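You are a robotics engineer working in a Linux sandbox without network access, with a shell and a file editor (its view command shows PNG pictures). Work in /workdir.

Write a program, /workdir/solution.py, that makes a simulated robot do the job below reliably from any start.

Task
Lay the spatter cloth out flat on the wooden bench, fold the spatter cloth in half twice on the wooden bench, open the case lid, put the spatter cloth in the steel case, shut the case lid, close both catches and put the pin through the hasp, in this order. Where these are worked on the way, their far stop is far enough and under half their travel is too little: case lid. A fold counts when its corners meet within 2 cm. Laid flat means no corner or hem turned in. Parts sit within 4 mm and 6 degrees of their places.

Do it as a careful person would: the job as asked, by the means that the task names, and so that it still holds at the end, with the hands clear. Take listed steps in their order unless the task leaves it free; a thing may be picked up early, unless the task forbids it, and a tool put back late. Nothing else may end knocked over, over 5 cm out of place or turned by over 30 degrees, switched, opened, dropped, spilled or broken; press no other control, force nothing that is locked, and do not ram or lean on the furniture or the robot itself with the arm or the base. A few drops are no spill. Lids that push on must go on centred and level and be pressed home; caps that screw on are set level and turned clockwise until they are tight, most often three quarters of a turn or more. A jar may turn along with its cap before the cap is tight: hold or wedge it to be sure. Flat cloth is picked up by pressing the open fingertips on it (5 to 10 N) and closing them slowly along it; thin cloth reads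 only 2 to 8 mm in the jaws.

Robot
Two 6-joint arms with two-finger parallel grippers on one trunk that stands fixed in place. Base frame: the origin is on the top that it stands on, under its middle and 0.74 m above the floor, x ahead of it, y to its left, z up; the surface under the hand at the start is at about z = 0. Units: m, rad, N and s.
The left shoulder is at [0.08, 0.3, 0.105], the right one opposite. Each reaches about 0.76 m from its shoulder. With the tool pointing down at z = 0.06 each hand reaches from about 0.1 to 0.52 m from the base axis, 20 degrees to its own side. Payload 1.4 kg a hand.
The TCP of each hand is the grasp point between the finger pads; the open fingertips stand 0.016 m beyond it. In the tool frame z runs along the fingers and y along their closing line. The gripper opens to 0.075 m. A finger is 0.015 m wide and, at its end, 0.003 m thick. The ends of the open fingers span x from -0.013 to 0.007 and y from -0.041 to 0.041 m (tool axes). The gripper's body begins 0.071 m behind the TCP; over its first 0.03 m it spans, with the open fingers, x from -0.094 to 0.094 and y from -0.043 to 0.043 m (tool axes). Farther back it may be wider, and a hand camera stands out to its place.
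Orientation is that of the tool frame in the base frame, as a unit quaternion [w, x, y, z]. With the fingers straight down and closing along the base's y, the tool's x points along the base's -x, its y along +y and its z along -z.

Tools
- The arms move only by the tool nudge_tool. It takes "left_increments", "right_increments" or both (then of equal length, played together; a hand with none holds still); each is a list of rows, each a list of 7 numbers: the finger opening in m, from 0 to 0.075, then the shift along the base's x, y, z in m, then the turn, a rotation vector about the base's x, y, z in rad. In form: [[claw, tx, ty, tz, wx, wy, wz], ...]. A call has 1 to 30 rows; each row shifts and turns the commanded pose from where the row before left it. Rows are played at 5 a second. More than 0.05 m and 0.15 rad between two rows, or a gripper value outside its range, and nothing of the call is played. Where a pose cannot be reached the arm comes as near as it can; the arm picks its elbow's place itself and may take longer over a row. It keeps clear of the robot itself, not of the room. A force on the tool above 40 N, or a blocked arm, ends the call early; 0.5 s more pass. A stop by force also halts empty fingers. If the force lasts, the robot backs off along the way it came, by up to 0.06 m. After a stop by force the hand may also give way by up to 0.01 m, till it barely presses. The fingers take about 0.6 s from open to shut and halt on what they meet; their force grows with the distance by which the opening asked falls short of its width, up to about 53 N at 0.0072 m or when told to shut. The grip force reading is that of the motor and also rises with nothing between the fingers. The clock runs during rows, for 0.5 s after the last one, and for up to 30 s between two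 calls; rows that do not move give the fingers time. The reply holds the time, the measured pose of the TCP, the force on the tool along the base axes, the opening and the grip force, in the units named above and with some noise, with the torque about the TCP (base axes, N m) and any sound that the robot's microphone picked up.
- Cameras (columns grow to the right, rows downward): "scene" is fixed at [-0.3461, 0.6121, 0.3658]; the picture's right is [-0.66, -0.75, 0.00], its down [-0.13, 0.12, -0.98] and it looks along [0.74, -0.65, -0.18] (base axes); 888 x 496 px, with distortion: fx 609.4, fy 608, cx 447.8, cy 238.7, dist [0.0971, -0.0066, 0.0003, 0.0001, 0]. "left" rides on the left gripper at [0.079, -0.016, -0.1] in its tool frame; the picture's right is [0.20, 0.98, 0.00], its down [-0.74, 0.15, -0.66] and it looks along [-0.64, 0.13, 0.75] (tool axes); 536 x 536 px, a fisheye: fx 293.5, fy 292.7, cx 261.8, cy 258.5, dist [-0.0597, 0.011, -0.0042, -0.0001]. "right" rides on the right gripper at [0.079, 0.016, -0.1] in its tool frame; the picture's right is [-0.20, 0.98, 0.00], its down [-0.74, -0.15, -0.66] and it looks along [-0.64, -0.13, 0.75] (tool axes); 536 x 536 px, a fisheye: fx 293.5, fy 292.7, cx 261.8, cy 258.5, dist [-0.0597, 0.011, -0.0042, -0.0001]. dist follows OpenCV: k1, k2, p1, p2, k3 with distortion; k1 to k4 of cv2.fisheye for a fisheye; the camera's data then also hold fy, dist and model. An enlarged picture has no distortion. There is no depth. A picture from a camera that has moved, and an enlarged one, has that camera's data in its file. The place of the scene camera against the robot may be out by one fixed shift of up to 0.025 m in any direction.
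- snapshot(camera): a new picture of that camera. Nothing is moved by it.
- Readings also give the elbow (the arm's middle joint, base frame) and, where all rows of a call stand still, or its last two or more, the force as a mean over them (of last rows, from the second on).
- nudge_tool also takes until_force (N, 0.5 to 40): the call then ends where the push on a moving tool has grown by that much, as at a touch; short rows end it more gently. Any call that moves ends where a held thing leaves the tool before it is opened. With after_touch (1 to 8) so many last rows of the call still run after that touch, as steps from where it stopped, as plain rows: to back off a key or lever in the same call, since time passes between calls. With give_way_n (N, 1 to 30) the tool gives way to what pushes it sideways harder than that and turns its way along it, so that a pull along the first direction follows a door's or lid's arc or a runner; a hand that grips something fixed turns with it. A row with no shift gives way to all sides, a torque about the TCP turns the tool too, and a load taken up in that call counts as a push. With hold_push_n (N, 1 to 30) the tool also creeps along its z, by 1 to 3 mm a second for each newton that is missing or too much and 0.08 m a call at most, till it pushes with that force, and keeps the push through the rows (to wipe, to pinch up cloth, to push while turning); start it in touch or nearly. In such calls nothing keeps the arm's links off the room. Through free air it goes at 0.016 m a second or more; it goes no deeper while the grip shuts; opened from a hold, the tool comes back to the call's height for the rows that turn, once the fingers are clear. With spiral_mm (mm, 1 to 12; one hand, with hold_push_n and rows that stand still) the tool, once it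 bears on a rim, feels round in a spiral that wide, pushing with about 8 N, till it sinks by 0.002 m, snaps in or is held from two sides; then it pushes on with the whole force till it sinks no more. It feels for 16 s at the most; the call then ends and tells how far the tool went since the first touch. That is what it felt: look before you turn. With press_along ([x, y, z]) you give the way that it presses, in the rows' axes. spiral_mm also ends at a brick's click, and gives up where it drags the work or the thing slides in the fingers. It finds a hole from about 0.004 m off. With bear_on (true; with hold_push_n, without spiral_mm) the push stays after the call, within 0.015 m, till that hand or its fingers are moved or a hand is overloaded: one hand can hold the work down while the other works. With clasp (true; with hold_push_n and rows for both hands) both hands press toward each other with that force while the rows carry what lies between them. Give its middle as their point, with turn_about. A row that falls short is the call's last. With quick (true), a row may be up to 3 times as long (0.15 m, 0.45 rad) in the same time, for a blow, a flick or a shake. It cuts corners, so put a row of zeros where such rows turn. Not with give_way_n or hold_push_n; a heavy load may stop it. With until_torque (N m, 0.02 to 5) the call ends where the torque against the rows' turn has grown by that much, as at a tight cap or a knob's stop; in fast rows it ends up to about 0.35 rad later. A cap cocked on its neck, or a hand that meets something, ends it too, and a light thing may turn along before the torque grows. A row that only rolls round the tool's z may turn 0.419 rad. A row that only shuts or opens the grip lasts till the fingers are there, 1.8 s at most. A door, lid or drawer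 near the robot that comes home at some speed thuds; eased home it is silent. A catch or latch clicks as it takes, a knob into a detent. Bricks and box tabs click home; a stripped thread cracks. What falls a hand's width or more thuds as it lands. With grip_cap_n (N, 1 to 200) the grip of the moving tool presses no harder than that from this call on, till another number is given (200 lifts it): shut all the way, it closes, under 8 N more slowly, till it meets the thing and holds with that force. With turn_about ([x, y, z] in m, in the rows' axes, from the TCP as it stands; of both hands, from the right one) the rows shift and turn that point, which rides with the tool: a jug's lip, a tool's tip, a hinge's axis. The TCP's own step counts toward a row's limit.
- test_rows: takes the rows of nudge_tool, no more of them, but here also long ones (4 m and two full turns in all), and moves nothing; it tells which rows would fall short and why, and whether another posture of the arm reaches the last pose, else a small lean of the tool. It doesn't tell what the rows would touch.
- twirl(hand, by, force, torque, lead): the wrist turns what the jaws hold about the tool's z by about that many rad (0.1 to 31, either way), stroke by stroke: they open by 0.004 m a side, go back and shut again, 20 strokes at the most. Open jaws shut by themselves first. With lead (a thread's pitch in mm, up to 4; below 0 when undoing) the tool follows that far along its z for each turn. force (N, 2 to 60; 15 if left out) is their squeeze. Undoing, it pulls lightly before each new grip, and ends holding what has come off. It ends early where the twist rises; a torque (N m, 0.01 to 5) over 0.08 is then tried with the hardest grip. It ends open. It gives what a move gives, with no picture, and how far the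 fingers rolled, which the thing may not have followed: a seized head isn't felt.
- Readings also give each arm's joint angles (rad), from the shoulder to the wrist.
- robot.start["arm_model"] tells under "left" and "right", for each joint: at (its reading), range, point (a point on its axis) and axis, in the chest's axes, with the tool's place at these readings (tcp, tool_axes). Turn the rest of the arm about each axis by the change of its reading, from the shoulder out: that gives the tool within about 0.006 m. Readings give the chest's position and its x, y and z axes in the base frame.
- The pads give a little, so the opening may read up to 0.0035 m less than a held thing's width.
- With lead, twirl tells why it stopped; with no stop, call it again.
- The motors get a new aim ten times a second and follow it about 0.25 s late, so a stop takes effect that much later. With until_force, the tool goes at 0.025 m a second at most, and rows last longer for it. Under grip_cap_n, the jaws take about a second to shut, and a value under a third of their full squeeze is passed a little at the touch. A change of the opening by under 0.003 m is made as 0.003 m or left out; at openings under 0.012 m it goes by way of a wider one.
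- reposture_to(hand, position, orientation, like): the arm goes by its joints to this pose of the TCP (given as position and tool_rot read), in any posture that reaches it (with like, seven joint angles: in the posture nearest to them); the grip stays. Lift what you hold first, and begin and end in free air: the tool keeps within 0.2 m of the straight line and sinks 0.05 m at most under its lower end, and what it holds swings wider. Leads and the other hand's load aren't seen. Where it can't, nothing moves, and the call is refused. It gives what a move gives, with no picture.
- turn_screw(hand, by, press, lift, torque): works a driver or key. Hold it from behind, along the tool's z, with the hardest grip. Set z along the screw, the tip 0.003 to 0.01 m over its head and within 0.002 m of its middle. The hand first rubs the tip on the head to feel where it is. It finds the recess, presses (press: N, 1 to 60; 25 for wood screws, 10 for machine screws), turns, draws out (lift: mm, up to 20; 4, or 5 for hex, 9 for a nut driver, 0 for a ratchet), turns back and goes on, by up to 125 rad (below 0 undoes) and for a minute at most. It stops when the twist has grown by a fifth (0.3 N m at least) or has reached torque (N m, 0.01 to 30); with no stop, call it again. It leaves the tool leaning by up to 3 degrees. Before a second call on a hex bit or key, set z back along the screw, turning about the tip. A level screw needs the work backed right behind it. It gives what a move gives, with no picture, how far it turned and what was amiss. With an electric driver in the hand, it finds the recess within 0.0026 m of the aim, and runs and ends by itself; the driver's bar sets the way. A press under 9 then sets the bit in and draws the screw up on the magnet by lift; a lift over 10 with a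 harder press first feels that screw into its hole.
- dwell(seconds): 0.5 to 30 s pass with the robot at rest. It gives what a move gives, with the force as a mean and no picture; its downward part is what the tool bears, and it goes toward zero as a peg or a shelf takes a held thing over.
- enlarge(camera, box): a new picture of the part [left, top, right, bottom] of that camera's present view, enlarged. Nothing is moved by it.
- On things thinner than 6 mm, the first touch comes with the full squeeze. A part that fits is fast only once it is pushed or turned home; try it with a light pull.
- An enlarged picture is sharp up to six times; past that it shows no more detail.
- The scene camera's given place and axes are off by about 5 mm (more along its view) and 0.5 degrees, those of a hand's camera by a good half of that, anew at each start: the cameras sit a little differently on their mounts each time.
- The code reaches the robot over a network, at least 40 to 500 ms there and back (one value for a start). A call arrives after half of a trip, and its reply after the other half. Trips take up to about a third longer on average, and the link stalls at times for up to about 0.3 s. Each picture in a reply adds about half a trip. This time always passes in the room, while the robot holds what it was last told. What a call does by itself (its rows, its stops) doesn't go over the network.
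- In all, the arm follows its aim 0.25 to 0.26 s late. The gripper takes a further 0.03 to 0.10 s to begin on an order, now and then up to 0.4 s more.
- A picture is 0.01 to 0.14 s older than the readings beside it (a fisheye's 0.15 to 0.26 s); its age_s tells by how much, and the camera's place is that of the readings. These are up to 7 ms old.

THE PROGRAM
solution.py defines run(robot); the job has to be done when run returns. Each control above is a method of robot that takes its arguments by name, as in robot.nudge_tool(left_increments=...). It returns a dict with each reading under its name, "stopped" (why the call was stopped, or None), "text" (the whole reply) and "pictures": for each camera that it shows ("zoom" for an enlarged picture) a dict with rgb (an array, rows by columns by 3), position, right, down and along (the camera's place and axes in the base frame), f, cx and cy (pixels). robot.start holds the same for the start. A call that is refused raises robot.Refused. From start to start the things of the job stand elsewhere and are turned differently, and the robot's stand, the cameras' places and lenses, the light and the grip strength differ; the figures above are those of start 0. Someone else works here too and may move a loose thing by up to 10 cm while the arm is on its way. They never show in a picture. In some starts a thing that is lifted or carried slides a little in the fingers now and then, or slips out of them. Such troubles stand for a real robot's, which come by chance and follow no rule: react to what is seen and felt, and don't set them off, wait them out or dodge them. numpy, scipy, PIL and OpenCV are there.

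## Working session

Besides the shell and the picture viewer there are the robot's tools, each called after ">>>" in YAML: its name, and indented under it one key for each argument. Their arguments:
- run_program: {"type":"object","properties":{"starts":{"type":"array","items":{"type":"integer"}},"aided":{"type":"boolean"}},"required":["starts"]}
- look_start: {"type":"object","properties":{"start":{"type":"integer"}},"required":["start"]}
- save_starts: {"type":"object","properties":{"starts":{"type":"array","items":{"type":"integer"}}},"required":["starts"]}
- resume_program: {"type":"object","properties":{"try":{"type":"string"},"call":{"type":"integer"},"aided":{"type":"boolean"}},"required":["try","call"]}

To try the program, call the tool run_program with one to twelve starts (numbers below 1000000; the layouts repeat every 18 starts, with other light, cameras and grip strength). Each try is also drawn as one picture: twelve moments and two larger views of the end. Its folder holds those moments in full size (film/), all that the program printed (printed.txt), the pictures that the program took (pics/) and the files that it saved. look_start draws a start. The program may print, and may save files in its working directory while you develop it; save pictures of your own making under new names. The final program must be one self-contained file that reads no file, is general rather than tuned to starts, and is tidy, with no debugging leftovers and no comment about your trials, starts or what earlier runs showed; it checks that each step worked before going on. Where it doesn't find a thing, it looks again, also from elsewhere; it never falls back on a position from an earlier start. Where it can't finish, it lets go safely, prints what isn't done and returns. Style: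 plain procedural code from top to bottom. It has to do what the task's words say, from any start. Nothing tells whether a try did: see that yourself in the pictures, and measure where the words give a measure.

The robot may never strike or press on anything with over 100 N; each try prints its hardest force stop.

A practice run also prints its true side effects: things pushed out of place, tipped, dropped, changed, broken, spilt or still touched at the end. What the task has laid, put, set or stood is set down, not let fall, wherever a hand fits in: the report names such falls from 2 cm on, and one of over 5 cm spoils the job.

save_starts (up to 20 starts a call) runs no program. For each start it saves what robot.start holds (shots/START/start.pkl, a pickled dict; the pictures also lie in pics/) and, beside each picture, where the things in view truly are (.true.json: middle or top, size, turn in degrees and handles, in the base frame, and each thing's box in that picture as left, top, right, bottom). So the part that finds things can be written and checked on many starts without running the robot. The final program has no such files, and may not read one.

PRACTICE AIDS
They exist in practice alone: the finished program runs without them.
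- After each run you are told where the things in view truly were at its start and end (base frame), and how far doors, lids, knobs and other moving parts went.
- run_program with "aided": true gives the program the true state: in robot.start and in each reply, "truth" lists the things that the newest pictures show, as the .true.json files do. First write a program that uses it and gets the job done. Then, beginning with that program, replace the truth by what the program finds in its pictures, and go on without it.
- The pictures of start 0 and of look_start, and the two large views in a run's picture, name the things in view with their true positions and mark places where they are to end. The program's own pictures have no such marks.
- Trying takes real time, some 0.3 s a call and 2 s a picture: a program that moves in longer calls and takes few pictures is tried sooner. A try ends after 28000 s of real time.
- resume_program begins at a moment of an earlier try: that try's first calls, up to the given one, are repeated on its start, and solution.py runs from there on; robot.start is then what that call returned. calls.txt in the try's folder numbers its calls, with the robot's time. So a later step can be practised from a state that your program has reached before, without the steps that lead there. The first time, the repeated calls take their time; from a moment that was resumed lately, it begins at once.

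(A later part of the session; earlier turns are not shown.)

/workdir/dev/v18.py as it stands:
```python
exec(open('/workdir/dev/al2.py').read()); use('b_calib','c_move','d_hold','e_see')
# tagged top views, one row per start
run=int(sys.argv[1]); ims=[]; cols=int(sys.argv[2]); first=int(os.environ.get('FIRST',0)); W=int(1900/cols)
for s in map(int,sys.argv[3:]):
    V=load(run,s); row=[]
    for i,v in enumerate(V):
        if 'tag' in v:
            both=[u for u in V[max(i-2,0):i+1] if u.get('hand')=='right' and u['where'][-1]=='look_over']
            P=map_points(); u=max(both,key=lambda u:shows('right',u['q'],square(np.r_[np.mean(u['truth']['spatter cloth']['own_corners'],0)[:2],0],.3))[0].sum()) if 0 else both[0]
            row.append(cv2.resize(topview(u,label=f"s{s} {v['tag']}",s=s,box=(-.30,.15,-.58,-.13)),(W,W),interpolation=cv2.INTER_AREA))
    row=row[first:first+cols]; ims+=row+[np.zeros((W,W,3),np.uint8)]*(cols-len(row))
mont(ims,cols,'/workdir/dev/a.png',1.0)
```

>>> run_program:
  starts: [0,1,2,3,4,7,8,9,10,12,13,17]
  aided: true

```text
start 0: the program ran to its end; ended at 331 s after 168 calls; force stops 0; side effects: none; picture: runs/018_start0/film.png
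truly, at the start (base frame, m): spatter cloth middle [0.361, -0.178, 0.016], its own corners [[0.397, -0.097, 0.001], [0.461, -0.24, 0.001], [0.394, -0.152, 0.048], [0.254, -0.112, 0.001]], 30% lying open; wooden bench top [0.295, 0.2, 0.0], turned 90.0 degrees; case lid middle [0.37, 0.088, 0.054], turned to -0.0 degrees (shut 0.0, open 102.0); steel case top [0.37, 0.095, 0.004], turned 0.0 degrees; locking pin middle [0.114, 0.11, 0.008], turned 70.0 degrees; bracket rib middle [0.435, 0.34, 0.041], turned -90.0 degrees; clamp nut middle [0.345, 0.332, 0.022], turned -90.0 degrees; clamp strap middle [0.375, 0.39, 0.025], turned -90.0 degrees; clamp nut middle [0.27, 0.332, 0.022], turned -90.0 degrees; clamp strap middle [0.375, 0.446, 0.025], turned -90.0 degrees; box leaflet middle [0.589, -0.31, 0.133], turned -90.0 degrees; heel pin middle [0.26, 0.39, 0.025], turned -90.0 degrees; stop pin middle [0.2, 0.334, 0.035], turned -90.0 degrees; heel pin middle [0.26, 0.446, 0.025], turned -90.0 degrees; tee weld sample middle [0.295, -0.465, 0.022], turned -90.0 degrees; steel case middle [0.356, 0.083, 0.025], turned 0.0 degrees
truly, at the end (base frame, m): spatter cloth middle [0.228, -0.253, 0.016], its own corners [[0.24, -0.237, 0.001], [0.282, -0.29, 0.001], [0.277, -0.317, 0.001], [0.231, -0.34, 0.006]], 21% lying open; case lid middle [0.37, 0.088, 0.054], turned to -0.0 degrees (shut 0.0, open 102.0); locking pin middle [0.114, 0.11, 0.008], turned 70.0 degrees; stop pin middle [0.2, 0.334, 0.035], turned -90.0 degrees; clamp nut middle [0.27, 0.332, 0.022], turned -90.0 degrees; stop pin middle [0.2, 0.39, 0.035], turned -90.0 degrees; heel pin middle [0.26, 0.39, 0.025], turned -90.0 degrees; clamp nut middle [0.345, 0.332, 0.022], turned -90.0 degrees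; stop pin middle [0.2, 0.446, 0.035], turned -90.0 degrees; heel pin middle [0.26, 0.446, 0.025], turned -90.0 degrees; clamp strap middle [0.375, 0.39, 0.025], turned -90.0 degrees; bracket rib middle [0.435, 0.34, 0.041], turned -90.0 degrees; clamp strap middle [0.375, 0.446, 0.025], turned -90.0 degrees; butt weld sample middle [0.21, -0.439, 0.018], turned -90.0 degrees; tee weld sample middle [0.295, -0.465, 0.022], turned -90.0 degrees; lap weld sample middle [0.21, -0.502, 0.018], turned -90.0 degrees
truly, parts that move: case lid turns from 0 (shut) to 102 (open) degrees: -0 at the start, -0 to -0 on the way, -0 at the end; near case catch turns from 0 (shut) to 50 (open) degrees: 50 at the start, 50 to 50 on the way, 50 at the end; far case catch turns from 0 (shut) to 50 (open) degrees: 50 at the start, 50 to 50 on the way, 50 at the end

start 1: the program ran to its end; ended at 322 s after 150 calls; force stops 0; side effects: none; picture: runs/018_start1/film.png
truly, at the start (base frame, m): spatter cloth middle [0.239, -0.253, 0.018], its own corners [[0.292, -0.187, 0.001], [0.304, -0.342, 0.001], [0.251, -0.241, 0.054], [0.171, -0.159, 0.001]], 29% lying open; wooden bench top [0.245, 0.2, 0.0], turned 90.0 degrees; case lid middle [0.32, 0.088, 0.054], turned to -0.0 degrees (shut 0.0, open 102.0); steel case top [0.32, 0.095, 0.004], turned 0.0 degrees; locking pin middle [0.138, 0.087, 0.008], turned -28.0 degrees; bracket rib middle [0.385, 0.34, 0.041], turned -90.0 degrees; box leaflet middle [0.539, -0.31, 0.133], turned -90.0 degrees; clamp nut middle [0.295, 0.332, 0.022], turned -90.0 degrees; clamp strap middle [0.325, 0.39, 0.025], turned -90.0 degrees; clamp strap middle [0.325, 0.446, 0.025], turned -90.0 degrees; clamp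 nut middle [0.22, 0.332, 0.022], turned -90.0 degrees; heel pin middle [0.21, 0.39, 0.025], turned -90.0 degrees; steel case middle [0.306, 0.083, 0.025], turned 0.0 degrees; tee weld sample middle [0.245, -0.465, 0.022], turned -90.0 degrees; heel pin middle [0.21, 0.446, 0.025], turned -90.0 degrees; far case catch middle [0.39, -0.053, 0.03], turned to 50.0 degrees (shut 0.0, open 50.0)
truly, at the end (base frame, m): spatter cloth middle [0.232, -0.261, 0.019], its own corners [[0.242, -0.227, 0.001], [0.294, -0.297, 0.001], [0.316, -0.321, 0.001], [0.212, -0.342, 0.001]], 30% lying open; wooden bench top [0.245, 0.2, 0.0], turned 90.0 degrees; case lid middle [0.32, 0.088, 0.054], turned to -0.0 degrees (shut 0.0, open 102.0); locking pin middle [0.138, 0.087, 0.008], turned -28.0 degrees; clamp nut middle [0.295, 0.332, 0.022], turned -90.0 degrees; clamp nut middle [0.22, 0.332, 0.022], turned -90.0 degrees; stop pin middle [0.15, 0.334, 0.035], turned -90.0 degrees; clamp strap middle [0.325, 0.39, 0.025], turned -90.0 degrees; bracket rib middle [0.385, 0.34, 0.041], turned -90.0 degrees; clamp strap middle [0.325, 0.446, 0.025], turned -90.0 degrees; butt weld sample middle [0.16, -0.439, 0.018], turned -90.0 degrees; tee weld sample middle [0.245, -0.465, 0.022], turned -90.0 degrees; near case catch middle [0.25, -0.053, 0.03], turned to 50.0 degrees (shut 0.0, open 50.0); steel case middle [0.306, 0.083, 0.025], turned 0.0 degrees; lap weld sample middle [0.16, -0.502, 0.018], turned -90.0 degrees; corner weld sample middle [0.245, -0.545, 0.022], turned -90.0 degrees
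truly, parts that move: case lid turns from 0 (shut) to 102 (open) degrees: -0 at the start, -0 to -0 on the way, -0 at the end; far case catch turns from 0 (shut) to 50 (open) degrees: 50 at the start, 50 to 50 on the way, 50 at the end; near case catch turns from 0 (shut) to 50 (open) degrees: 50 at the start, 50 to 50 on the way, 50 at the end

start 2: the program ran to its end; ended at 221 s after 115 calls; force stops 0; side effects: none; picture: runs/018_start2/film.png
truly, at the start (base frame, m): spatter cloth middle [0.256, -0.228, 0.018], its own corners [[0.28, -0.148, 0.001], [0.352, -0.274, 0.001], [0.302, -0.223, 0.034], [0.147, -0.174, 0.001]], 28% lying open; wooden bench top [0.245, 0.2, 0.0], turned 90.0 degrees; case lid middle [0.32, 0.088, 0.054], turned to -0.0 degrees (shut 0.0, open 102.0); steel case top [0.32, 0.095, 0.004], turned 0.0 degrees; locking pin middle [0.157, -0.052, 0.008], turned -169.0 degrees; bracket rib middle [0.385, 0.34, 0.041], turned -90.0 degrees; box leaflet middle [0.539, -0.31, 0.133], turned -90.0 degrees; clamp nut middle [0.295, 0.332, 0.022], turned -90.0 degrees; clamp strap middle [0.325, 0.39, 0.025], turned -90.0 degrees; clamp strap middle [0.325, 0.446, 0.025], turned -90.0 degrees; clamp nut middle [0.22, 0.332, 0.022], turned -90.0 degrees; heel pin middle [0.21, 0.39, 0.025], turned -90.0 degrees; steel case middle [0.306, 0.083, 0.025], turned 0.0 degrees; tee weld sample middle [0.245, -0.465, 0.022], turned -90.0 degrees; heel pin middle [0.21, 0.446, 0.025], turned -90.0 degrees; far case catch middle [0.39, -0.053, 0.03], turned to 50.0 degrees (shut 0.0, open 50.0)
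truly, at the end (base frame, m): spatter cloth middle [0.266, -0.253, 0.005], its own corners [[0.123, -0.114, 0.014], [0.388, -0.153, 0.027], [0.425, -0.393, 0.001], [0.127, -0.383, 0.001]], 84% lying open; wooden bench top [0.245, 0.2, 0.0], turned 90.0 degrees; case lid middle [0.32, 0.088, 0.054], turned to -0.0 degrees (shut 0.0, open 102.0); locking pin middle [0.157, -0.052, 0.008], turned -169.0 degrees; clamp nut middle [0.295, 0.332, 0.022], turned -90.0 degrees; clamp nut middle [0.22, 0.332, 0.022], turned -90.0 degrees; heel pin middle [0.21, 0.39, 0.025], turned -90.0 degrees; stop pin middle [0.15, 0.334, 0.035], turned -90.0 degrees; clamp strap middle [0.325, 0.39, 0.025], turned -90.0 degrees; bracket rib middle [0.385, 0.34, 0.041], turned -90.0 degrees; stop pin middle [0.15, 0.39, 0.035], turned -90.0 degrees; heel pin middle [0.21, 0.446, 0.025], turned -90.0 degrees; clamp strap middle [0.325, 0.446, 0.025], turned -90.0 degrees; stop pin middle [0.15, 0.446, 0.035], turned -90.0 degrees; butt weld sample middle [0.16, -0.439, 0.018], turned -90.0 degrees; tee weld sample middle [0.245, -0.465, 0.022], turned -90.0 degrees
truly, parts that move: case lid turns from 0 (shut) to 102 (open) degrees: -0 at the start, -0 to -0 on the way, -0 at the end; far case catch turns from 0 (shut) to 50 (open) degrees: 50 at the start, 50 to 50 on the way, 50 at the end; near case catch turns from 0 (shut) to 50 (open) degrees: 50 at the start, 50 to 50 on the way, 50 at the end

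start 3: the program ran to its end; ended at 372 s after 159 calls; force stops 0; side effects: none; picture: runs/018_start3/film.png
truly, at the start (base frame, m): spatter cloth middle [0.31, -0.273, 0.018], its own corners [[0.346, -0.193, 0.001], [0.409, -0.331, 0.001], [0.328, -0.26, 0.047], [0.194, -0.226, 0.001]], 29% lying open; wooden bench top [0.295, 0.15, 0.0], turned 90.0 degrees; case lid middle [0.37, 0.038, 0.054], turned to -0.0 degrees (shut 0.0, open 102.0); steel case top [0.37, 0.045, 0.004], turned 0.0 degrees; locking pin middle [0.133, 0.003, 0.008], turned -171.0 degrees; bracket rib middle [0.435, 0.29, 0.041], turned -90.0 degrees; clamp strap middle [0.375, 0.34, 0.025], turned -90.0 degrees; clamp nut middle [0.345, 0.282, 0.022], turned -90.0 degrees; clamp strap middle [0.375, 0.396, 0.025], turned -90.0 degrees; clamp nut middle [0.27, 0.282, 0.022], turned -90.0 degrees; heel pin middle [0.26, 0.34, 0.025], turned -90.0 degrees; heel pin middle [0.26, 0.396, 0.025], turned -90.0 degrees; box leaflet middle [0.589, -0.36, 0.133], turned -90.0 degrees; stop pin middle [0.2, 0.284, 0.035], turned -90.0 degrees; stop pin middle [0.2, 0.34, 0.035], turned -90.0 degrees; far case catch middle [0.44, -0.103, 0.03], turned to 50.0 degrees (shut 0.0, open 50.0)
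truly, at the end (base frame, m): spatter cloth middle [0.248, -0.284, 0.018], its own corners [[0.256, -0.322, 0.001], [0.207, -0.267, 0.002], [0.302, -0.353, 0.005], [0.283, -0.35, 0.002]], 21% lying open; wooden bench top [0.295, 0.15, 0.0], turned 90.0 degrees; case lid middle [0.37, 0.038, 0.054], turned to -0.0 degrees (shut 0.0, open 102.0); locking pin middle [0.133, 0.003, 0.008], turned -171.0 degrees; heel pin middle [0.26, 0.34, 0.025], turned -90.0 degrees; stop pin middle [0.2, 0.34, 0.035], turned -90.0 degrees; stop pin middle [0.2, 0.284, 0.035], turned -90.0 degrees; clamp nut middle [0.27, 0.282, 0.022], turned -90.0 degrees; heel pin middle [0.26, 0.396, 0.025], turned -90.0 degrees; stop pin middle [0.2, 0.396, 0.035], turned -90.0 degrees; butt weld sample middle [0.21, -0.489, 0.018], turned -90.0 degrees; clamp nut middle [0.345, 0.282, 0.022], turned -90.0 degrees; clamp strap middle [0.375, 0.34, 0.025], turned -90.0 degrees; clamp strap middle [0.375, 0.396, 0.025], turned -90.0 degrees; tee weld sample middle [0.295, -0.515, 0.022], turned -90.0 degrees; bracket rib middle [0.435, 0.29, 0.041], turned -90.0 degrees
truly, parts that move: case lid turns from 0 (shut) to 102 (open) degrees: -0 at the start, -0 to -0 on the way, -0 at the end; far case catch turns from 0 (shut) to 50 (open) degrees: 50 at the start, 50 to 50 on the way, 50 at the end; near case catch turns from 0 (shut) to 50 (open) degrees: 50 at the start, 50 to 50 on the way, 50 at the end

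start 4: the program ran to its end; ended at 292 s after 149 calls; force stops 0; side effects: none; picture: runs/018_start4/film.png
truly, at the start (base frame, m): spatter cloth middle [0.399, -0.202, 0.018], its own corners [[0.433, -0.127, 0.005], [0.494, -0.268, 0.001], [0.456, -0.222, 0.032], [0.278, -0.161, 0.001]], 29% lying open; wooden bench top [0.345, 0.2, 0.0], turned 90.0 degrees; case lid middle [0.42, 0.088, 0.054], turned to -0.0 degrees (shut 0.0, open 102.0); locking pin middle [0.189, 0.137, 0.008], turned 63.0 degrees; clamp nut middle [0.395, 0.332, 0.022], turned -90.0 degrees; bracket rib middle [0.485, 0.34, 0.041], turned -90.0 degrees; clamp nut middle [0.32, 0.332, 0.022], turned -90.0 degrees; clamp strap middle [0.425, 0.39, 0.025], turned -90.0 degrees; heel pin middle [0.31, 0.39, 0.025], turned -90.0 degrees; stop pin middle [0.25, 0.334, 0.035], turned -90.0 degrees; clamp strap middle [0.425, 0.446, 0.025], turned -90.0 degrees; stop pin middle [0.25, 0.39, 0.035], turned -90.0 degrees; heel pin middle [0.31, 0.446, 0.025], turned -90.0 degrees; tee weld sample middle [0.345, -0.465, 0.022], turned -90.0 degrees; butt weld sample middle [0.26, -0.439, 0.018], turned -90.0 degrees; stop pin middle [0.25, 0.446, 0.035], turned -90.0 degrees
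truly, at the end (base frame, m): spatter cloth middle [0.284, -0.263, 0.015], its own corners [[0.27, -0.196, 0.001], [0.353, -0.278, 0.001], [0.384, -0.312, 0.001], [0.253, -0.343, 0.011]], 26% lying open; wooden bench top [0.345, 0.2, 0.0], turned 90.0 degrees; case lid middle [0.42, 0.088, 0.054], turned to -0.0 degrees (shut 0.0, open 102.0); locking pin middle [0.189, 0.137, 0.008], turned 63.0 degrees; stop pin middle [0.25, 0.334, 0.035], turned -90.0 degrees; butt weld sample middle [0.26, -0.439, 0.018], turned -90.0 degrees; clamp nut middle [0.32, 0.332, 0.022], turned -90.0 degrees; tee weld sample middle [0.345, -0.465, 0.022], turned -90.0 degrees; clamp nut middle [0.395, 0.332, 0.022], turned -90.0 degrees; lap weld sample middle [0.26, -0.502, 0.018], turned -90.0 degrees; bracket rib middle [0.485, 0.34, 0.041], turned -90.0 degrees; corner weld sample middle [0.345, -0.545, 0.022], turned -90.0 degrees; pipe weld sample middle [0.26, -0.568, 0.022], turned -90.0 degrees; near case catch middle [0.35, -0.053, 0.03], turned to 50.0 degrees (shut 0.0, open 50.0); steel case middle [0.406, 0.083, 0.025], turned 0.0 degrees; far case catch middle [0.49, -0.053, 0.03], turned to 50.0 degrees (shut 0.0, open 50.0)
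truly, parts that move: case lid turns from 0 (shut) to 102 (open) degrees: -0 at the start, -0 to -0 on the way, -0 at the end; near case catch turns from 0 (shut) to 50 (open) degrees: 50 at the start, 50 to 50 on the way, 50 at the end; far case catch turns from 0 (shut) to 50 (open) degrees: 50 at the start, 50 to 50 on the way, 50 at the end

start 7: the program ran to its end; ended at 269 s after 143 calls; force stops 0; side effects: none; picture: runs/018_start7/film.png
truly, at the start (base frame, m): spatter cloth middle [0.381, -0.283, 0.021], its own corners [[0.446, -0.232, 0.002], [0.417, -0.383, 0.001], [0.398, -0.347, 0.066], [0.313, -0.163, 0.004]], 28% lying open; wooden bench top [0.345, 0.15, 0.0], turned 90.0 degrees; case lid middle [0.42, 0.038, 0.054], turned to -0.0 degrees (shut 0.0, open 102.0); steel case top [0.42, 0.045, 0.004], turned 0.0 degrees; locking pin middle [0.248, 0.154, 0.008], turned 152.0 degrees; clamp nut middle [0.395, 0.282, 0.022], turned -90.0 degrees; clamp strap middle [0.425, 0.34, 0.025], turned -90.0 degrees; bracket rib middle [0.485, 0.29, 0.041], turned -90.0 degrees; clamp nut middle [0.32, 0.282, 0.022], turned -90.0 degrees; heel pin middle [0.31, 0.34, 0.025], turned -90.0 degrees; clamp strap middle [0.425, 0.396, 0.025], turned -90.0 degrees; heel pin middle [0.31, 0.396, 0.025], turned -90.0 degrees; stop pin middle [0.25, 0.284, 0.035], turned -90.0 degrees; stop pin middle [0.25, 0.34, 0.035], turned -90.0 degrees; stop pin middle [0.25, 0.396, 0.035], turned -90.0 degrees; near case catch middle [0.35, -0.103, 0.03], turned to 50.0 degrees (shut 0.0, open 50.0)
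truly, at the end (base frame, m): spatter cloth middle [0.261, -0.316, 0.015], its own corners [[0.248, -0.286, 0.001], [0.311, -0.32, 0.003], [0.351, -0.384, 0.001], [0.23, -0.377, 0.001]], 28% lying open; case lid middle [0.42, 0.038, 0.054], turned to -0.0 degrees (shut 0.0, open 102.0); locking pin middle [0.248, 0.154, 0.008], turned 152.0 degrees; stop pin middle [0.25, 0.34, 0.035], turned -90.0 degrees; stop pin middle [0.25, 0.284, 0.035], turned -90.0 degrees; stop pin middle [0.25, 0.396, 0.035], turned -90.0 degrees; heel pin middle [0.31, 0.34, 0.025], turned -90.0 degrees; clamp nut middle [0.32, 0.282, 0.022], turned -90.0 degrees; clamp nut middle [0.395, 0.282, 0.022], turned -90.0 degrees; butt weld sample middle [0.26, -0.489, 0.018], turned -90.0 degrees; clamp strap middle [0.425, 0.34, 0.025], turned -90.0 degrees; clamp strap middle [0.425, 0.396, 0.025], turned -90.0 degrees; tee weld sample middle [0.345, -0.515, 0.022], turned -90.0 degrees; bracket rib middle [0.485, 0.29, 0.041], turned -90.0 degrees; near case catch middle [0.35, -0.103, 0.03], turned to 50.0 degrees (shut 0.0, open 50.0); lap weld sample middle [0.26, -0.552, 0.018], turned -90.0 degrees
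truly, parts that move: case lid turns from 0 (shut) to 102 (open) degrees: -0 at the start, -0 to -0 on the way, -0 at the end; near case catch turns from 0 (shut) to 50 (open) degrees: 50 at the start, 50 to 50 on the way, 50 at the end; far case catch turns from 0 (shut) to 50 (open) degrees: 50 at the start, 50 to 50 on the way, 50 at the end

start 8: the program ran to its end; ended at 327 s after 166 calls; force stops 0; side effects: none; picture: runs/018_start8/film.png
truly, at the start (base frame, m): spatter cloth middle [0.272, -0.174, 0.015], its own corners [[0.309, -0.096, 0.001], [0.373, -0.231, 0.002], [0.261, -0.129, 0.036], [0.171, -0.112, 0.001]], 30% lying open; wooden bench top [0.245, 0.25, 0.0], turned 90.0 degrees; case lid middle [0.32, 0.138, 0.054], turned to -0.0 degrees (shut 0.0, open 102.0); steel case top [0.32, 0.145, 0.004], turned 0.0 degrees; locking pin middle [0.156, 0.009, 0.008], turned -34.0 degrees; bracket rib middle [0.385, 0.39, 0.041], turned -90.0 degrees; box leaflet middle [0.539, -0.26, 0.133], turned -90.0 degrees; clamp nut middle [0.295, 0.382, 0.022], turned -90.0 degrees; clamp strap middle [0.325, 0.44, 0.025], turned -90.0 degrees; steel case middle [0.306, 0.133, 0.025], turned 0.0 degrees; clamp nut middle [0.22, 0.382, 0.022], turned -90.0 degrees; tee weld sample middle [0.245, -0.415, 0.022], turned -90.0 degrees; clamp strap middle [0.325, 0.496, 0.025], turned -90.0 degrees; heel pin middle [0.21, 0.44, 0.025], turned -90.0 degrees; corner weld sample middle [0.245, -0.495, 0.022], turned -90.0 degrees; stop pin middle [0.15, 0.384, 0.035], turned -90.0 degrees
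truly, at the end (base frame, m): spatter cloth middle [0.232, -0.179, 0.013], its own corners [[0.269, -0.177, 0.001], [0.222, -0.157, 0.001], [0.336, -0.222, 0.019], [0.275, -0.27, 0.006]], 26% lying open; wooden bench top [0.245, 0.25, 0.0], turned 90.0 degrees; case lid middle [0.32, 0.138, 0.054], turned to -0.0 degrees (shut 0.0, open 102.0); locking pin middle [0.156, 0.009, 0.008], turned -34.0 degrees; clamp nut middle [0.295, 0.382, 0.022], turned -90.0 degrees; clamp nut middle [0.22, 0.382, 0.022], turned -90.0 degrees; stop pin middle [0.15, 0.384, 0.035], turned -90.0 degrees; bracket rib middle [0.385, 0.39, 0.041], turned -90.0 degrees; heel pin middle [0.21, 0.44, 0.025], turned -90.0 degrees; clamp strap middle [0.325, 0.44, 0.025], turned -90.0 degrees; stop pin middle [0.15, 0.44, 0.035], turned -90.0 degrees; butt weld sample middle [0.16, -0.389, 0.018], turned -90.0 degrees; tee weld sample middle [0.245, -0.415, 0.022], turned -90.0 degrees; heel pin middle [0.21, 0.496, 0.025], turned -90.0 degrees; steel case middle [0.306, 0.133, 0.025], turned 0.0 degrees; clamp strap middle [0.325, 0.496, 0.025], turned -90.0 degrees
truly, parts that move: case lid turns from 0 (shut) to 102 (open) degrees: -0 at the start, -0 to -0 on the way, -0 at the end; near case catch turns from 0 (shut) to 50 (open) degrees: 50 at the start, 50 to 50 on the way, 50 at the end; far case catch turns from 0 (shut) to 50 (open) degrees: 50 at the start, 50 to 50 on the way, 50 at the end

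start 9: the program ran to its end; ended at 190 s after 100 calls; force stops 0; side effects: none; picture: runs/018_start9/film.png
truly, at the start (base frame, m): spatter cloth middle [0.333, -0.223, 0.017], its own corners [[0.349, -0.159, 0.001], [0.426, -0.289, 0.001], [0.328, -0.169, 0.022], [0.223, -0.171, 0.001]], 27% lying open; wooden bench top [0.295, 0.2, 0.0], turned 90.0 degrees; case lid middle [0.37, 0.088, 0.054], turned to -0.0 degrees (shut 0.0, open 102.0); steel case top [0.37, 0.095, 0.004], turned 0.0 degrees; locking pin middle [0.316, -0.084, 0.008], turned -116.0 degrees; bracket rib middle [0.435, 0.34, 0.041], turned -90.0 degrees; clamp nut middle [0.345, 0.332, 0.022], turned -90.0 degrees; clamp strap middle [0.375, 0.39, 0.025], turned -90.0 degrees; clamp nut middle [0.27, 0.332, 0.022], turned -90.0 degrees; clamp strap middle [0.375, 0.446, 0.025], turned -90.0 degrees; heel pin middle [0.26, 0.39, 0.025], turned -90.0 degrees; box leaflet middle [0.589, -0.31, 0.133], turned -90.0 degrees; stop pin middle [0.2, 0.334, 0.035], turned -90.0 degrees; heel pin middle [0.26, 0.446, 0.025], turned -90.0 degrees; tee weld sample middle [0.295, -0.465, 0.022], turned -90.0 degrees; stop pin middle [0.2, 0.39, 0.035], turned -90.0 degrees
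truly, at the end (base frame, m): spatter cloth middle [0.286, -0.27, 0.009], its own corners [[0.197, -0.119, 0.001], [0.426, -0.191, 0.001], [0.211, -0.321, 0.003], [0.212, -0.406, 0.001]], 48% lying open; case lid middle [0.37, 0.088, 0.054], turned to -0.0 degrees (shut 0.0, open 102.0); locking pin middle [0.316, -0.084, 0.008], turned -116.0 degrees; stop pin middle [0.2, 0.334, 0.035], turned -90.0 degrees; clamp nut middle [0.27, 0.332, 0.022], turned -90.0 degrees; heel pin middle [0.26, 0.39, 0.025], turned -90.0 degrees; stop pin middle [0.2, 0.39, 0.035], turned -90.0 degrees; clamp nut middle [0.345, 0.332, 0.022], turned -90.0 degrees; heel pin middle [0.26, 0.446, 0.025], turned -90.0 degrees; stop pin middle [0.2, 0.446, 0.035], turned -90.0 degrees; clamp strap middle [0.375, 0.39, 0.025], turned -90.0 degrees; bracket rib middle [0.435, 0.34, 0.041], turned -90.0 degrees; butt weld sample middle [0.21, -0.439, 0.018], turned -90.0 degrees; clamp strap middle [0.375, 0.446, 0.025], turned -90.0 degrees; near case catch middle [0.3, -0.053, 0.03], turned to 50.0 degrees (shut 0.0, open 50.0); tee weld sample middle [0.295, -0.465, 0.022], turned -90.0 degrees
truly, parts that move: case lid turns from 0 (shut) to 102 (open) degrees: -0 at the start, -0 to -0 on the way, -0 at the end; near case catch turns from 0 (shut) to 50 (open) degrees: 50 at the start, 50 to 50 on the way, 50 at the end; far case catch turns from 0 (shut) to 50 (open) degrees: 50 at the start, 50 to 50 on the way, 50 at the end

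start 10: the program ran to its end; ended at 277 s after 146 calls; force stops 0; side effects: none; picture: runs/018_start10/film.png
truly, at the start (base frame, m): spatter cloth middle [0.332, -0.211, 0.019], its own corners [[0.383, -0.148, 0.001], [0.397, -0.301, 0.001], [0.374, -0.216, 0.053], [0.266, -0.121, 0.001]], 27% lying open; wooden bench top [0.345, 0.2, 0.0], turned 90.0 degrees; case lid middle [0.42, 0.088, 0.054], turned to -0.0 degrees (shut 0.0, open 102.0); steel case top [0.42, 0.095, 0.004], turned 0.0 degrees; clamp nut middle [0.395, 0.332, 0.022], turned -90.0 degrees; bracket rib middle [0.485, 0.34, 0.041], turned -90.0 degrees; clamp nut middle [0.32, 0.332, 0.022], turned -90.0 degrees; clamp strap middle [0.425, 0.39, 0.025], turned -90.0 degrees; heel pin middle [0.31, 0.39, 0.025], turned -90.0 degrees; stop pin middle [0.25, 0.334, 0.035], turned -90.0 degrees; clamp strap middle [0.425, 0.446, 0.025], turned -90.0 degrees; stop pin middle [0.25, 0.39, 0.035], turned -90.0 degrees; heel pin middle [0.31, 0.446, 0.025], turned -90.0 degrees; tee weld sample middle [0.345, -0.465, 0.022], turned -90.0 degrees; butt weld sample middle [0.26, -0.439, 0.018], turned -90.0 degrees; stop pin middle [0.25, 0.446, 0.035], turned -90.0 degrees
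truly, at the end (base frame, m): spatter cloth middle [0.277, -0.241, 0.012], its own corners [[0.309, -0.302, 0.001], [0.31, -0.284, 0.001], [0.351, -0.342, 0.001], [0.32, -0.321, 0.001]], 28% lying open; wooden bench top [0.345, 0.2, 0.0], turned 90.0 degrees; case lid middle [0.42, 0.088, 0.054], turned to -0.0 degrees (shut 0.0, open 102.0); locking pin middle [0.121, 0.057, 0.008], turned 117.0 degrees; clamp nut middle [0.32, 0.332, 0.022], turned -90.0 degrees; clamp nut middle [0.395, 0.332, 0.022], turned -90.0 degrees; butt weld sample middle [0.26, -0.439, 0.018], turned -90.0 degrees; clamp strap middle [0.425, 0.39, 0.025], turned -90.0 degrees; clamp strap middle [0.425, 0.446, 0.025], turned -90.0 degrees; tee weld sample middle [0.345, -0.465, 0.022], turned -90.0 degrees; bracket rib middle [0.485, 0.34, 0.041], turned -90.0 degrees; lap weld sample middle [0.26, -0.502, 0.018], turned -90.0 degrees; near case catch middle [0.35, -0.053, 0.03], turned to 50.0 degrees (shut 0.0, open 50.0); pipe weld sample middle [0.26, -0.568, 0.022], turned -90.0 degrees; steel case middle [0.406, 0.083, 0.025], turned 0.0 degrees; corner weld sample middle [0.345, -0.545, 0.022], turned -90.0 degrees
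truly, parts that move: case lid turns from 0 (shut) to 102 (open) degrees: -0 at the start, -0 to -0 on the way, -0 at the end; near case catch turns from 0 (shut) to 50 (open) degrees: 50 at the start, 50 to 50 on the way, 50 at the end; far case catch turns from 0 (shut) to 50 (open) degrees: 50 at the start, 50 to 50 on the way, 50 at the end

start 12: the program ran to its end; ended at 368 s after 170 calls; force stops 0; side effects: none; picture: runs/018_start12/film.png
truly, at the start (base frame, m): spatter cloth middle [0.366, -0.316, 0.015], its own corners [[0.4, -0.227, 0.001], [0.465, -0.373, 0.002], [0.353, -0.283, 0.035], [0.268, -0.251, 0.001]], 31% lying open; wooden bench top [0.345, 0.15, 0.0], turned 90.0 degrees; case lid middle [0.42, 0.038, 0.054], turned to -0.0 degrees (shut 0.0, open 102.0); steel case top [0.42, 0.045, 0.004], turned 0.0 degrees; locking pin middle [0.244, 0.079, 0.008], turned 52.0 degrees; clamp nut middle [0.395, 0.282, 0.022], turned -90.0 degrees; clamp strap middle [0.425, 0.34, 0.025], turned -90.0 degrees; bracket rib middle [0.485, 0.29, 0.041], turned -90.0 degrees; clamp nut middle [0.32, 0.282, 0.022], turned -90.0 degrees; heel pin middle [0.31, 0.34, 0.025], turned -90.0 degrees; clamp strap middle [0.425, 0.396, 0.025], turned -90.0 degrees; heel pin middle [0.31, 0.396, 0.025], turned -90.0 degrees; stop pin middle [0.25, 0.284, 0.035], turned -90.0 degrees; stop pin middle [0.25, 0.34, 0.035], turned -90.0 degrees; stop pin middle [0.25, 0.396, 0.035], turned -90.0 degrees; near case catch middle [0.35, -0.103, 0.03], turned to 50.0 degrees (shut 0.0, open 50.0)
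truly, at the end (base frame, m): spatter cloth middle [0.266, -0.313, 0.017], its own corners [[0.307, -0.319, 0.001], [0.305, -0.288, 0.001], [0.335, -0.376, 0.001], [0.191, -0.403, 0.001]], 23% lying open; case lid middle [0.42, 0.038, 0.054], turned to -0.0 degrees (shut 0.0, open 102.0); steel case top [0.42, 0.045, 0.004], turned 0.0 degrees; locking pin middle [0.244, 0.079, 0.008], turned 52.0 degrees; stop pin middle [0.25, 0.34, 0.035], turned -90.0 degrees; stop pin middle [0.25, 0.284, 0.035], turned -90.0 degrees; heel pin middle [0.31, 0.34, 0.025], turned -90.0 degrees; clamp nut middle [0.32, 0.282, 0.022], turned -90.0 degrees; heel pin middle [0.31, 0.396, 0.025], turned -90.0 degrees; clamp nut middle [0.395, 0.282, 0.022], turned -90.0 degrees; clamp strap middle [0.425, 0.34, 0.025], turned -90.0 degrees; clamp strap middle [0.425, 0.396, 0.025], turned -90.0 degrees; butt weld sample middle [0.26, -0.489, 0.018], turned -90.0 degrees; near case catch middle [0.35, -0.103, 0.03], turned to 50.0 degrees (shut 0.0, open 50.0); bracket rib middle [0.485, 0.29, 0.041], turned -90.0 degrees; tee weld sample middle [0.345, -0.515, 0.022], turned -90.0 degrees
truly, parts that move: case lid turns from 0 (shut) to 102 (open) degrees: -0 at the start, -0 to -0 on the way, -0 at the end; near case catch turns from 0 (shut) to 50 (open) degrees: 50 at the start, 50 to 50 on the way, 50 at the end; far case catch turns from 0 (shut) to 50 (open) degrees: 50 at the start, 50 to 50 on the way, 50 at the end

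start 13: the program ran to its end; ended at 161 s after 77 calls; force stops 0; side effects: none; picture: runs/018_start13/film.png
truly, at the start (base frame, m): spatter cloth middle [0.361, -0.21, 0.019], its own corners [[0.395, -0.155, 0.001], [0.424, -0.295, 0.001], [0.381, -0.17, 0.022], [0.274, -0.135, 0.001]], 24% lying open; wooden bench top [0.295, 0.25, 0.0], turned 90.0 degrees; case lid middle [0.37, 0.138, 0.054], turned to -0.0 degrees (shut 0.0, open 102.0); steel case top [0.37, 0.145, 0.004], turned 0.0 degrees; locking pin middle [0.31, -0.034, 0.008], turned -85.0 degrees; bracket rib middle [0.435, 0.39, 0.041], turned -90.0 degrees; clamp nut middle [0.345, 0.382, 0.022], turned -90.0 degrees; clamp strap middle [0.375, 0.44, 0.025], turned -90.0 degrees; clamp nut middle [0.27, 0.382, 0.022], turned -90.0 degrees; tee weld sample middle [0.295, -0.415, 0.022], turned -90.0 degrees; steel case middle [0.356, 0.133, 0.025], turned 0.0 degrees; box leaflet middle [0.589, -0.26, 0.133], turned -90.0 degrees; heel pin middle [0.26, 0.44, 0.025], turned -90.0 degrees; clamp strap middle [0.375, 0.496, 0.025], turned -90.0 degrees; butt weld sample middle [0.21, -0.389, 0.018], turned -90.0 degrees; stop pin middle [0.2, 0.384, 0.035], turned -90.0 degrees
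truly, at the end (base frame, m): spatter cloth middle [0.313, -0.184, 0.009], its own corners [[0.355, -0.009, 0.009], [0.445, -0.23, 0.001], [0.232, -0.216, 0.015], [0.187, -0.203, 0.001]], 52% lying open; wooden bench top [0.295, 0.25, 0.0], turned 90.0 degrees; case lid middle [0.37, 0.138, 0.054], turned to -0.0 degrees (shut 0.0, open 102.0); locking pin middle [0.309, -0.026, 0.008], turned -85.0 degrees; stop pin middle [0.2, 0.384, 0.035], turned -90.0 degrees; clamp nut middle [0.27, 0.382, 0.022], turned -90.0 degrees; near case catch middle [0.3, -0.003, 0.03], turned to 50.0 degrees (shut 0.0, open 50.0); clamp nut middle [0.345, 0.382, 0.022], turned -90.0 degrees; stop pin middle [0.2, 0.44, 0.035], turned -90.0 degrees; heel pin middle [0.26, 0.44, 0.025], turned -90.0 degrees; clamp strap middle [0.375, 0.44, 0.025], turned -90.0 degrees; stop pin middle [0.2, 0.496, 0.035], turned -90.0 degrees; heel pin middle [0.26, 0.496, 0.025], turned -90.0 degrees; bracket rib middle [0.435, 0.39, 0.041], turned -90.0 degrees; butt weld sample middle [0.21, -0.389, 0.018], turned -90.0 degrees; clamp strap middle [0.375, 0.496, 0.025], turned -90.0 degrees
truly, parts that move: case lid turns from 0 (shut) to 102 (open) degrees: -0 at the start, -0 to -0 on the way, -0 at the end; near case catch turns from 0 (shut) to 50 (open) degrees: 50 at the start, 50 to 50 on the way, 50 at the end; far case catch turns from 0 (shut) to 50 (open) degrees: 50 at the start, 50 to 50 on the way, 50 at the end

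start 17: the program ran to its end; ended at 325 s after 153 calls; force stops 0; side effects: none; picture: runs/018_start17/film.png
truly, at the start (base frame, m): spatter cloth middle [0.3, -0.147, 0.019], its own corners [[0.337, -0.094, 0.001], [0.374, -0.229, 0.001], [0.361, -0.15, 0.062], [0.203, -0.057, 0.001]], 27% lying open; wooden bench top [0.245, 0.3, 0.0], turned 90.0 degrees; case lid middle [0.32, 0.188, 0.054], turned to -0.0 degrees (shut 0.0, open 102.0); steel case top [0.32, 0.195, 0.004], turned 0.0 degrees; locking pin middle [0.078, 0.104, 0.008], turned -110.0 degrees; bracket rib middle [0.385, 0.44, 0.041], turned -90.0 degrees; box leaflet middle [0.539, -0.21, 0.133], turned -90.0 degrees; steel case middle [0.306, 0.183, 0.025], turned 0.0 degrees; clamp nut middle [0.295, 0.432, 0.022], turned -90.0 degrees; tee weld sample middle [0.245, -0.365, 0.022], turned -90.0 degrees; clamp strap middle [0.325, 0.49, 0.025], turned -90.0 degrees; corner weld sample middle [0.245, -0.445, 0.022], turned -90.0 degrees; clamp nut middle [0.22, 0.432, 0.022], turned -90.0 degrees; far case catch middle [0.39, 0.047, 0.03], turned to 50.0 degrees (shut 0.0, open 50.0); butt weld sample middle [0.16, -0.339, 0.018], turned -90.0 degrees; clamp strap middle [0.325, 0.546, 0.025], turned -90.0 degrees
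truly, at the end (base frame, m): spatter cloth middle [0.236, -0.137, 0.012], its own corners [[0.241, -0.193, 0.003], [0.293, -0.139, 0.001], [0.29, -0.269, 0.001], [0.252, -0.192, 0.001]], 29% lying open; case lid middle [0.32, 0.188, 0.054], turned to -0.0 degrees (shut 0.0, open 102.0); locking pin middle [0.078, 0.104, 0.008], turned -110.0 degrees; clamp nut middle [0.295, 0.432, 0.022], turned -90.0 degrees; clamp nut middle [0.22, 0.432, 0.022], turned -90.0 degrees; stop pin middle [0.15, 0.434, 0.035], turned -90.0 degrees; steel case middle [0.306, 0.183, 0.025], turned 0.0 degrees; butt weld sample middle [0.16, -0.339, 0.018], turned -90.0 degrees; bracket rib middle [0.385, 0.44, 0.041], turned -90.0 degrees; heel pin middle [0.21, 0.49, 0.025], turned -90.0 degrees; clamp strap middle [0.325, 0.49, 0.025], turned -90.0 degrees; tee weld sample middle [0.245, -0.365, 0.022], turned -90.0 degrees; stop pin middle [0.15, 0.49, 0.035], turned -90.0 degrees; lap weld sample middle [0.16, -0.402, 0.018], turned -90.0 degrees; heel pin middle [0.21, 0.546, 0.025], turned -90.0 degrees; clamp strap middle [0.325, 0.546, 0.025], turned -90.0 degrees
truly, parts that move: case lid turns from 0 (shut) to 102 (open) degrees: -0 at the start, -0 to -0 on the way, -0 at the end; far case catch turns from 0 (shut) to 50 (open) degrees: 50 at the start, 50 to 50 on the way, 50 at the end; near case catch turns from 0 (shut) to 50 (open) degrees: 50 at the start, 50 to 50 on the way, 50 at the end
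```

```bash
cd /workdir; python dev/v18.py 18 6 0 1 2 3 4 7; cp dev/a.png dev/b.png;  python dev/v18.py 18 6 8 9 10 12 13 17
```

```text
(no output)
```

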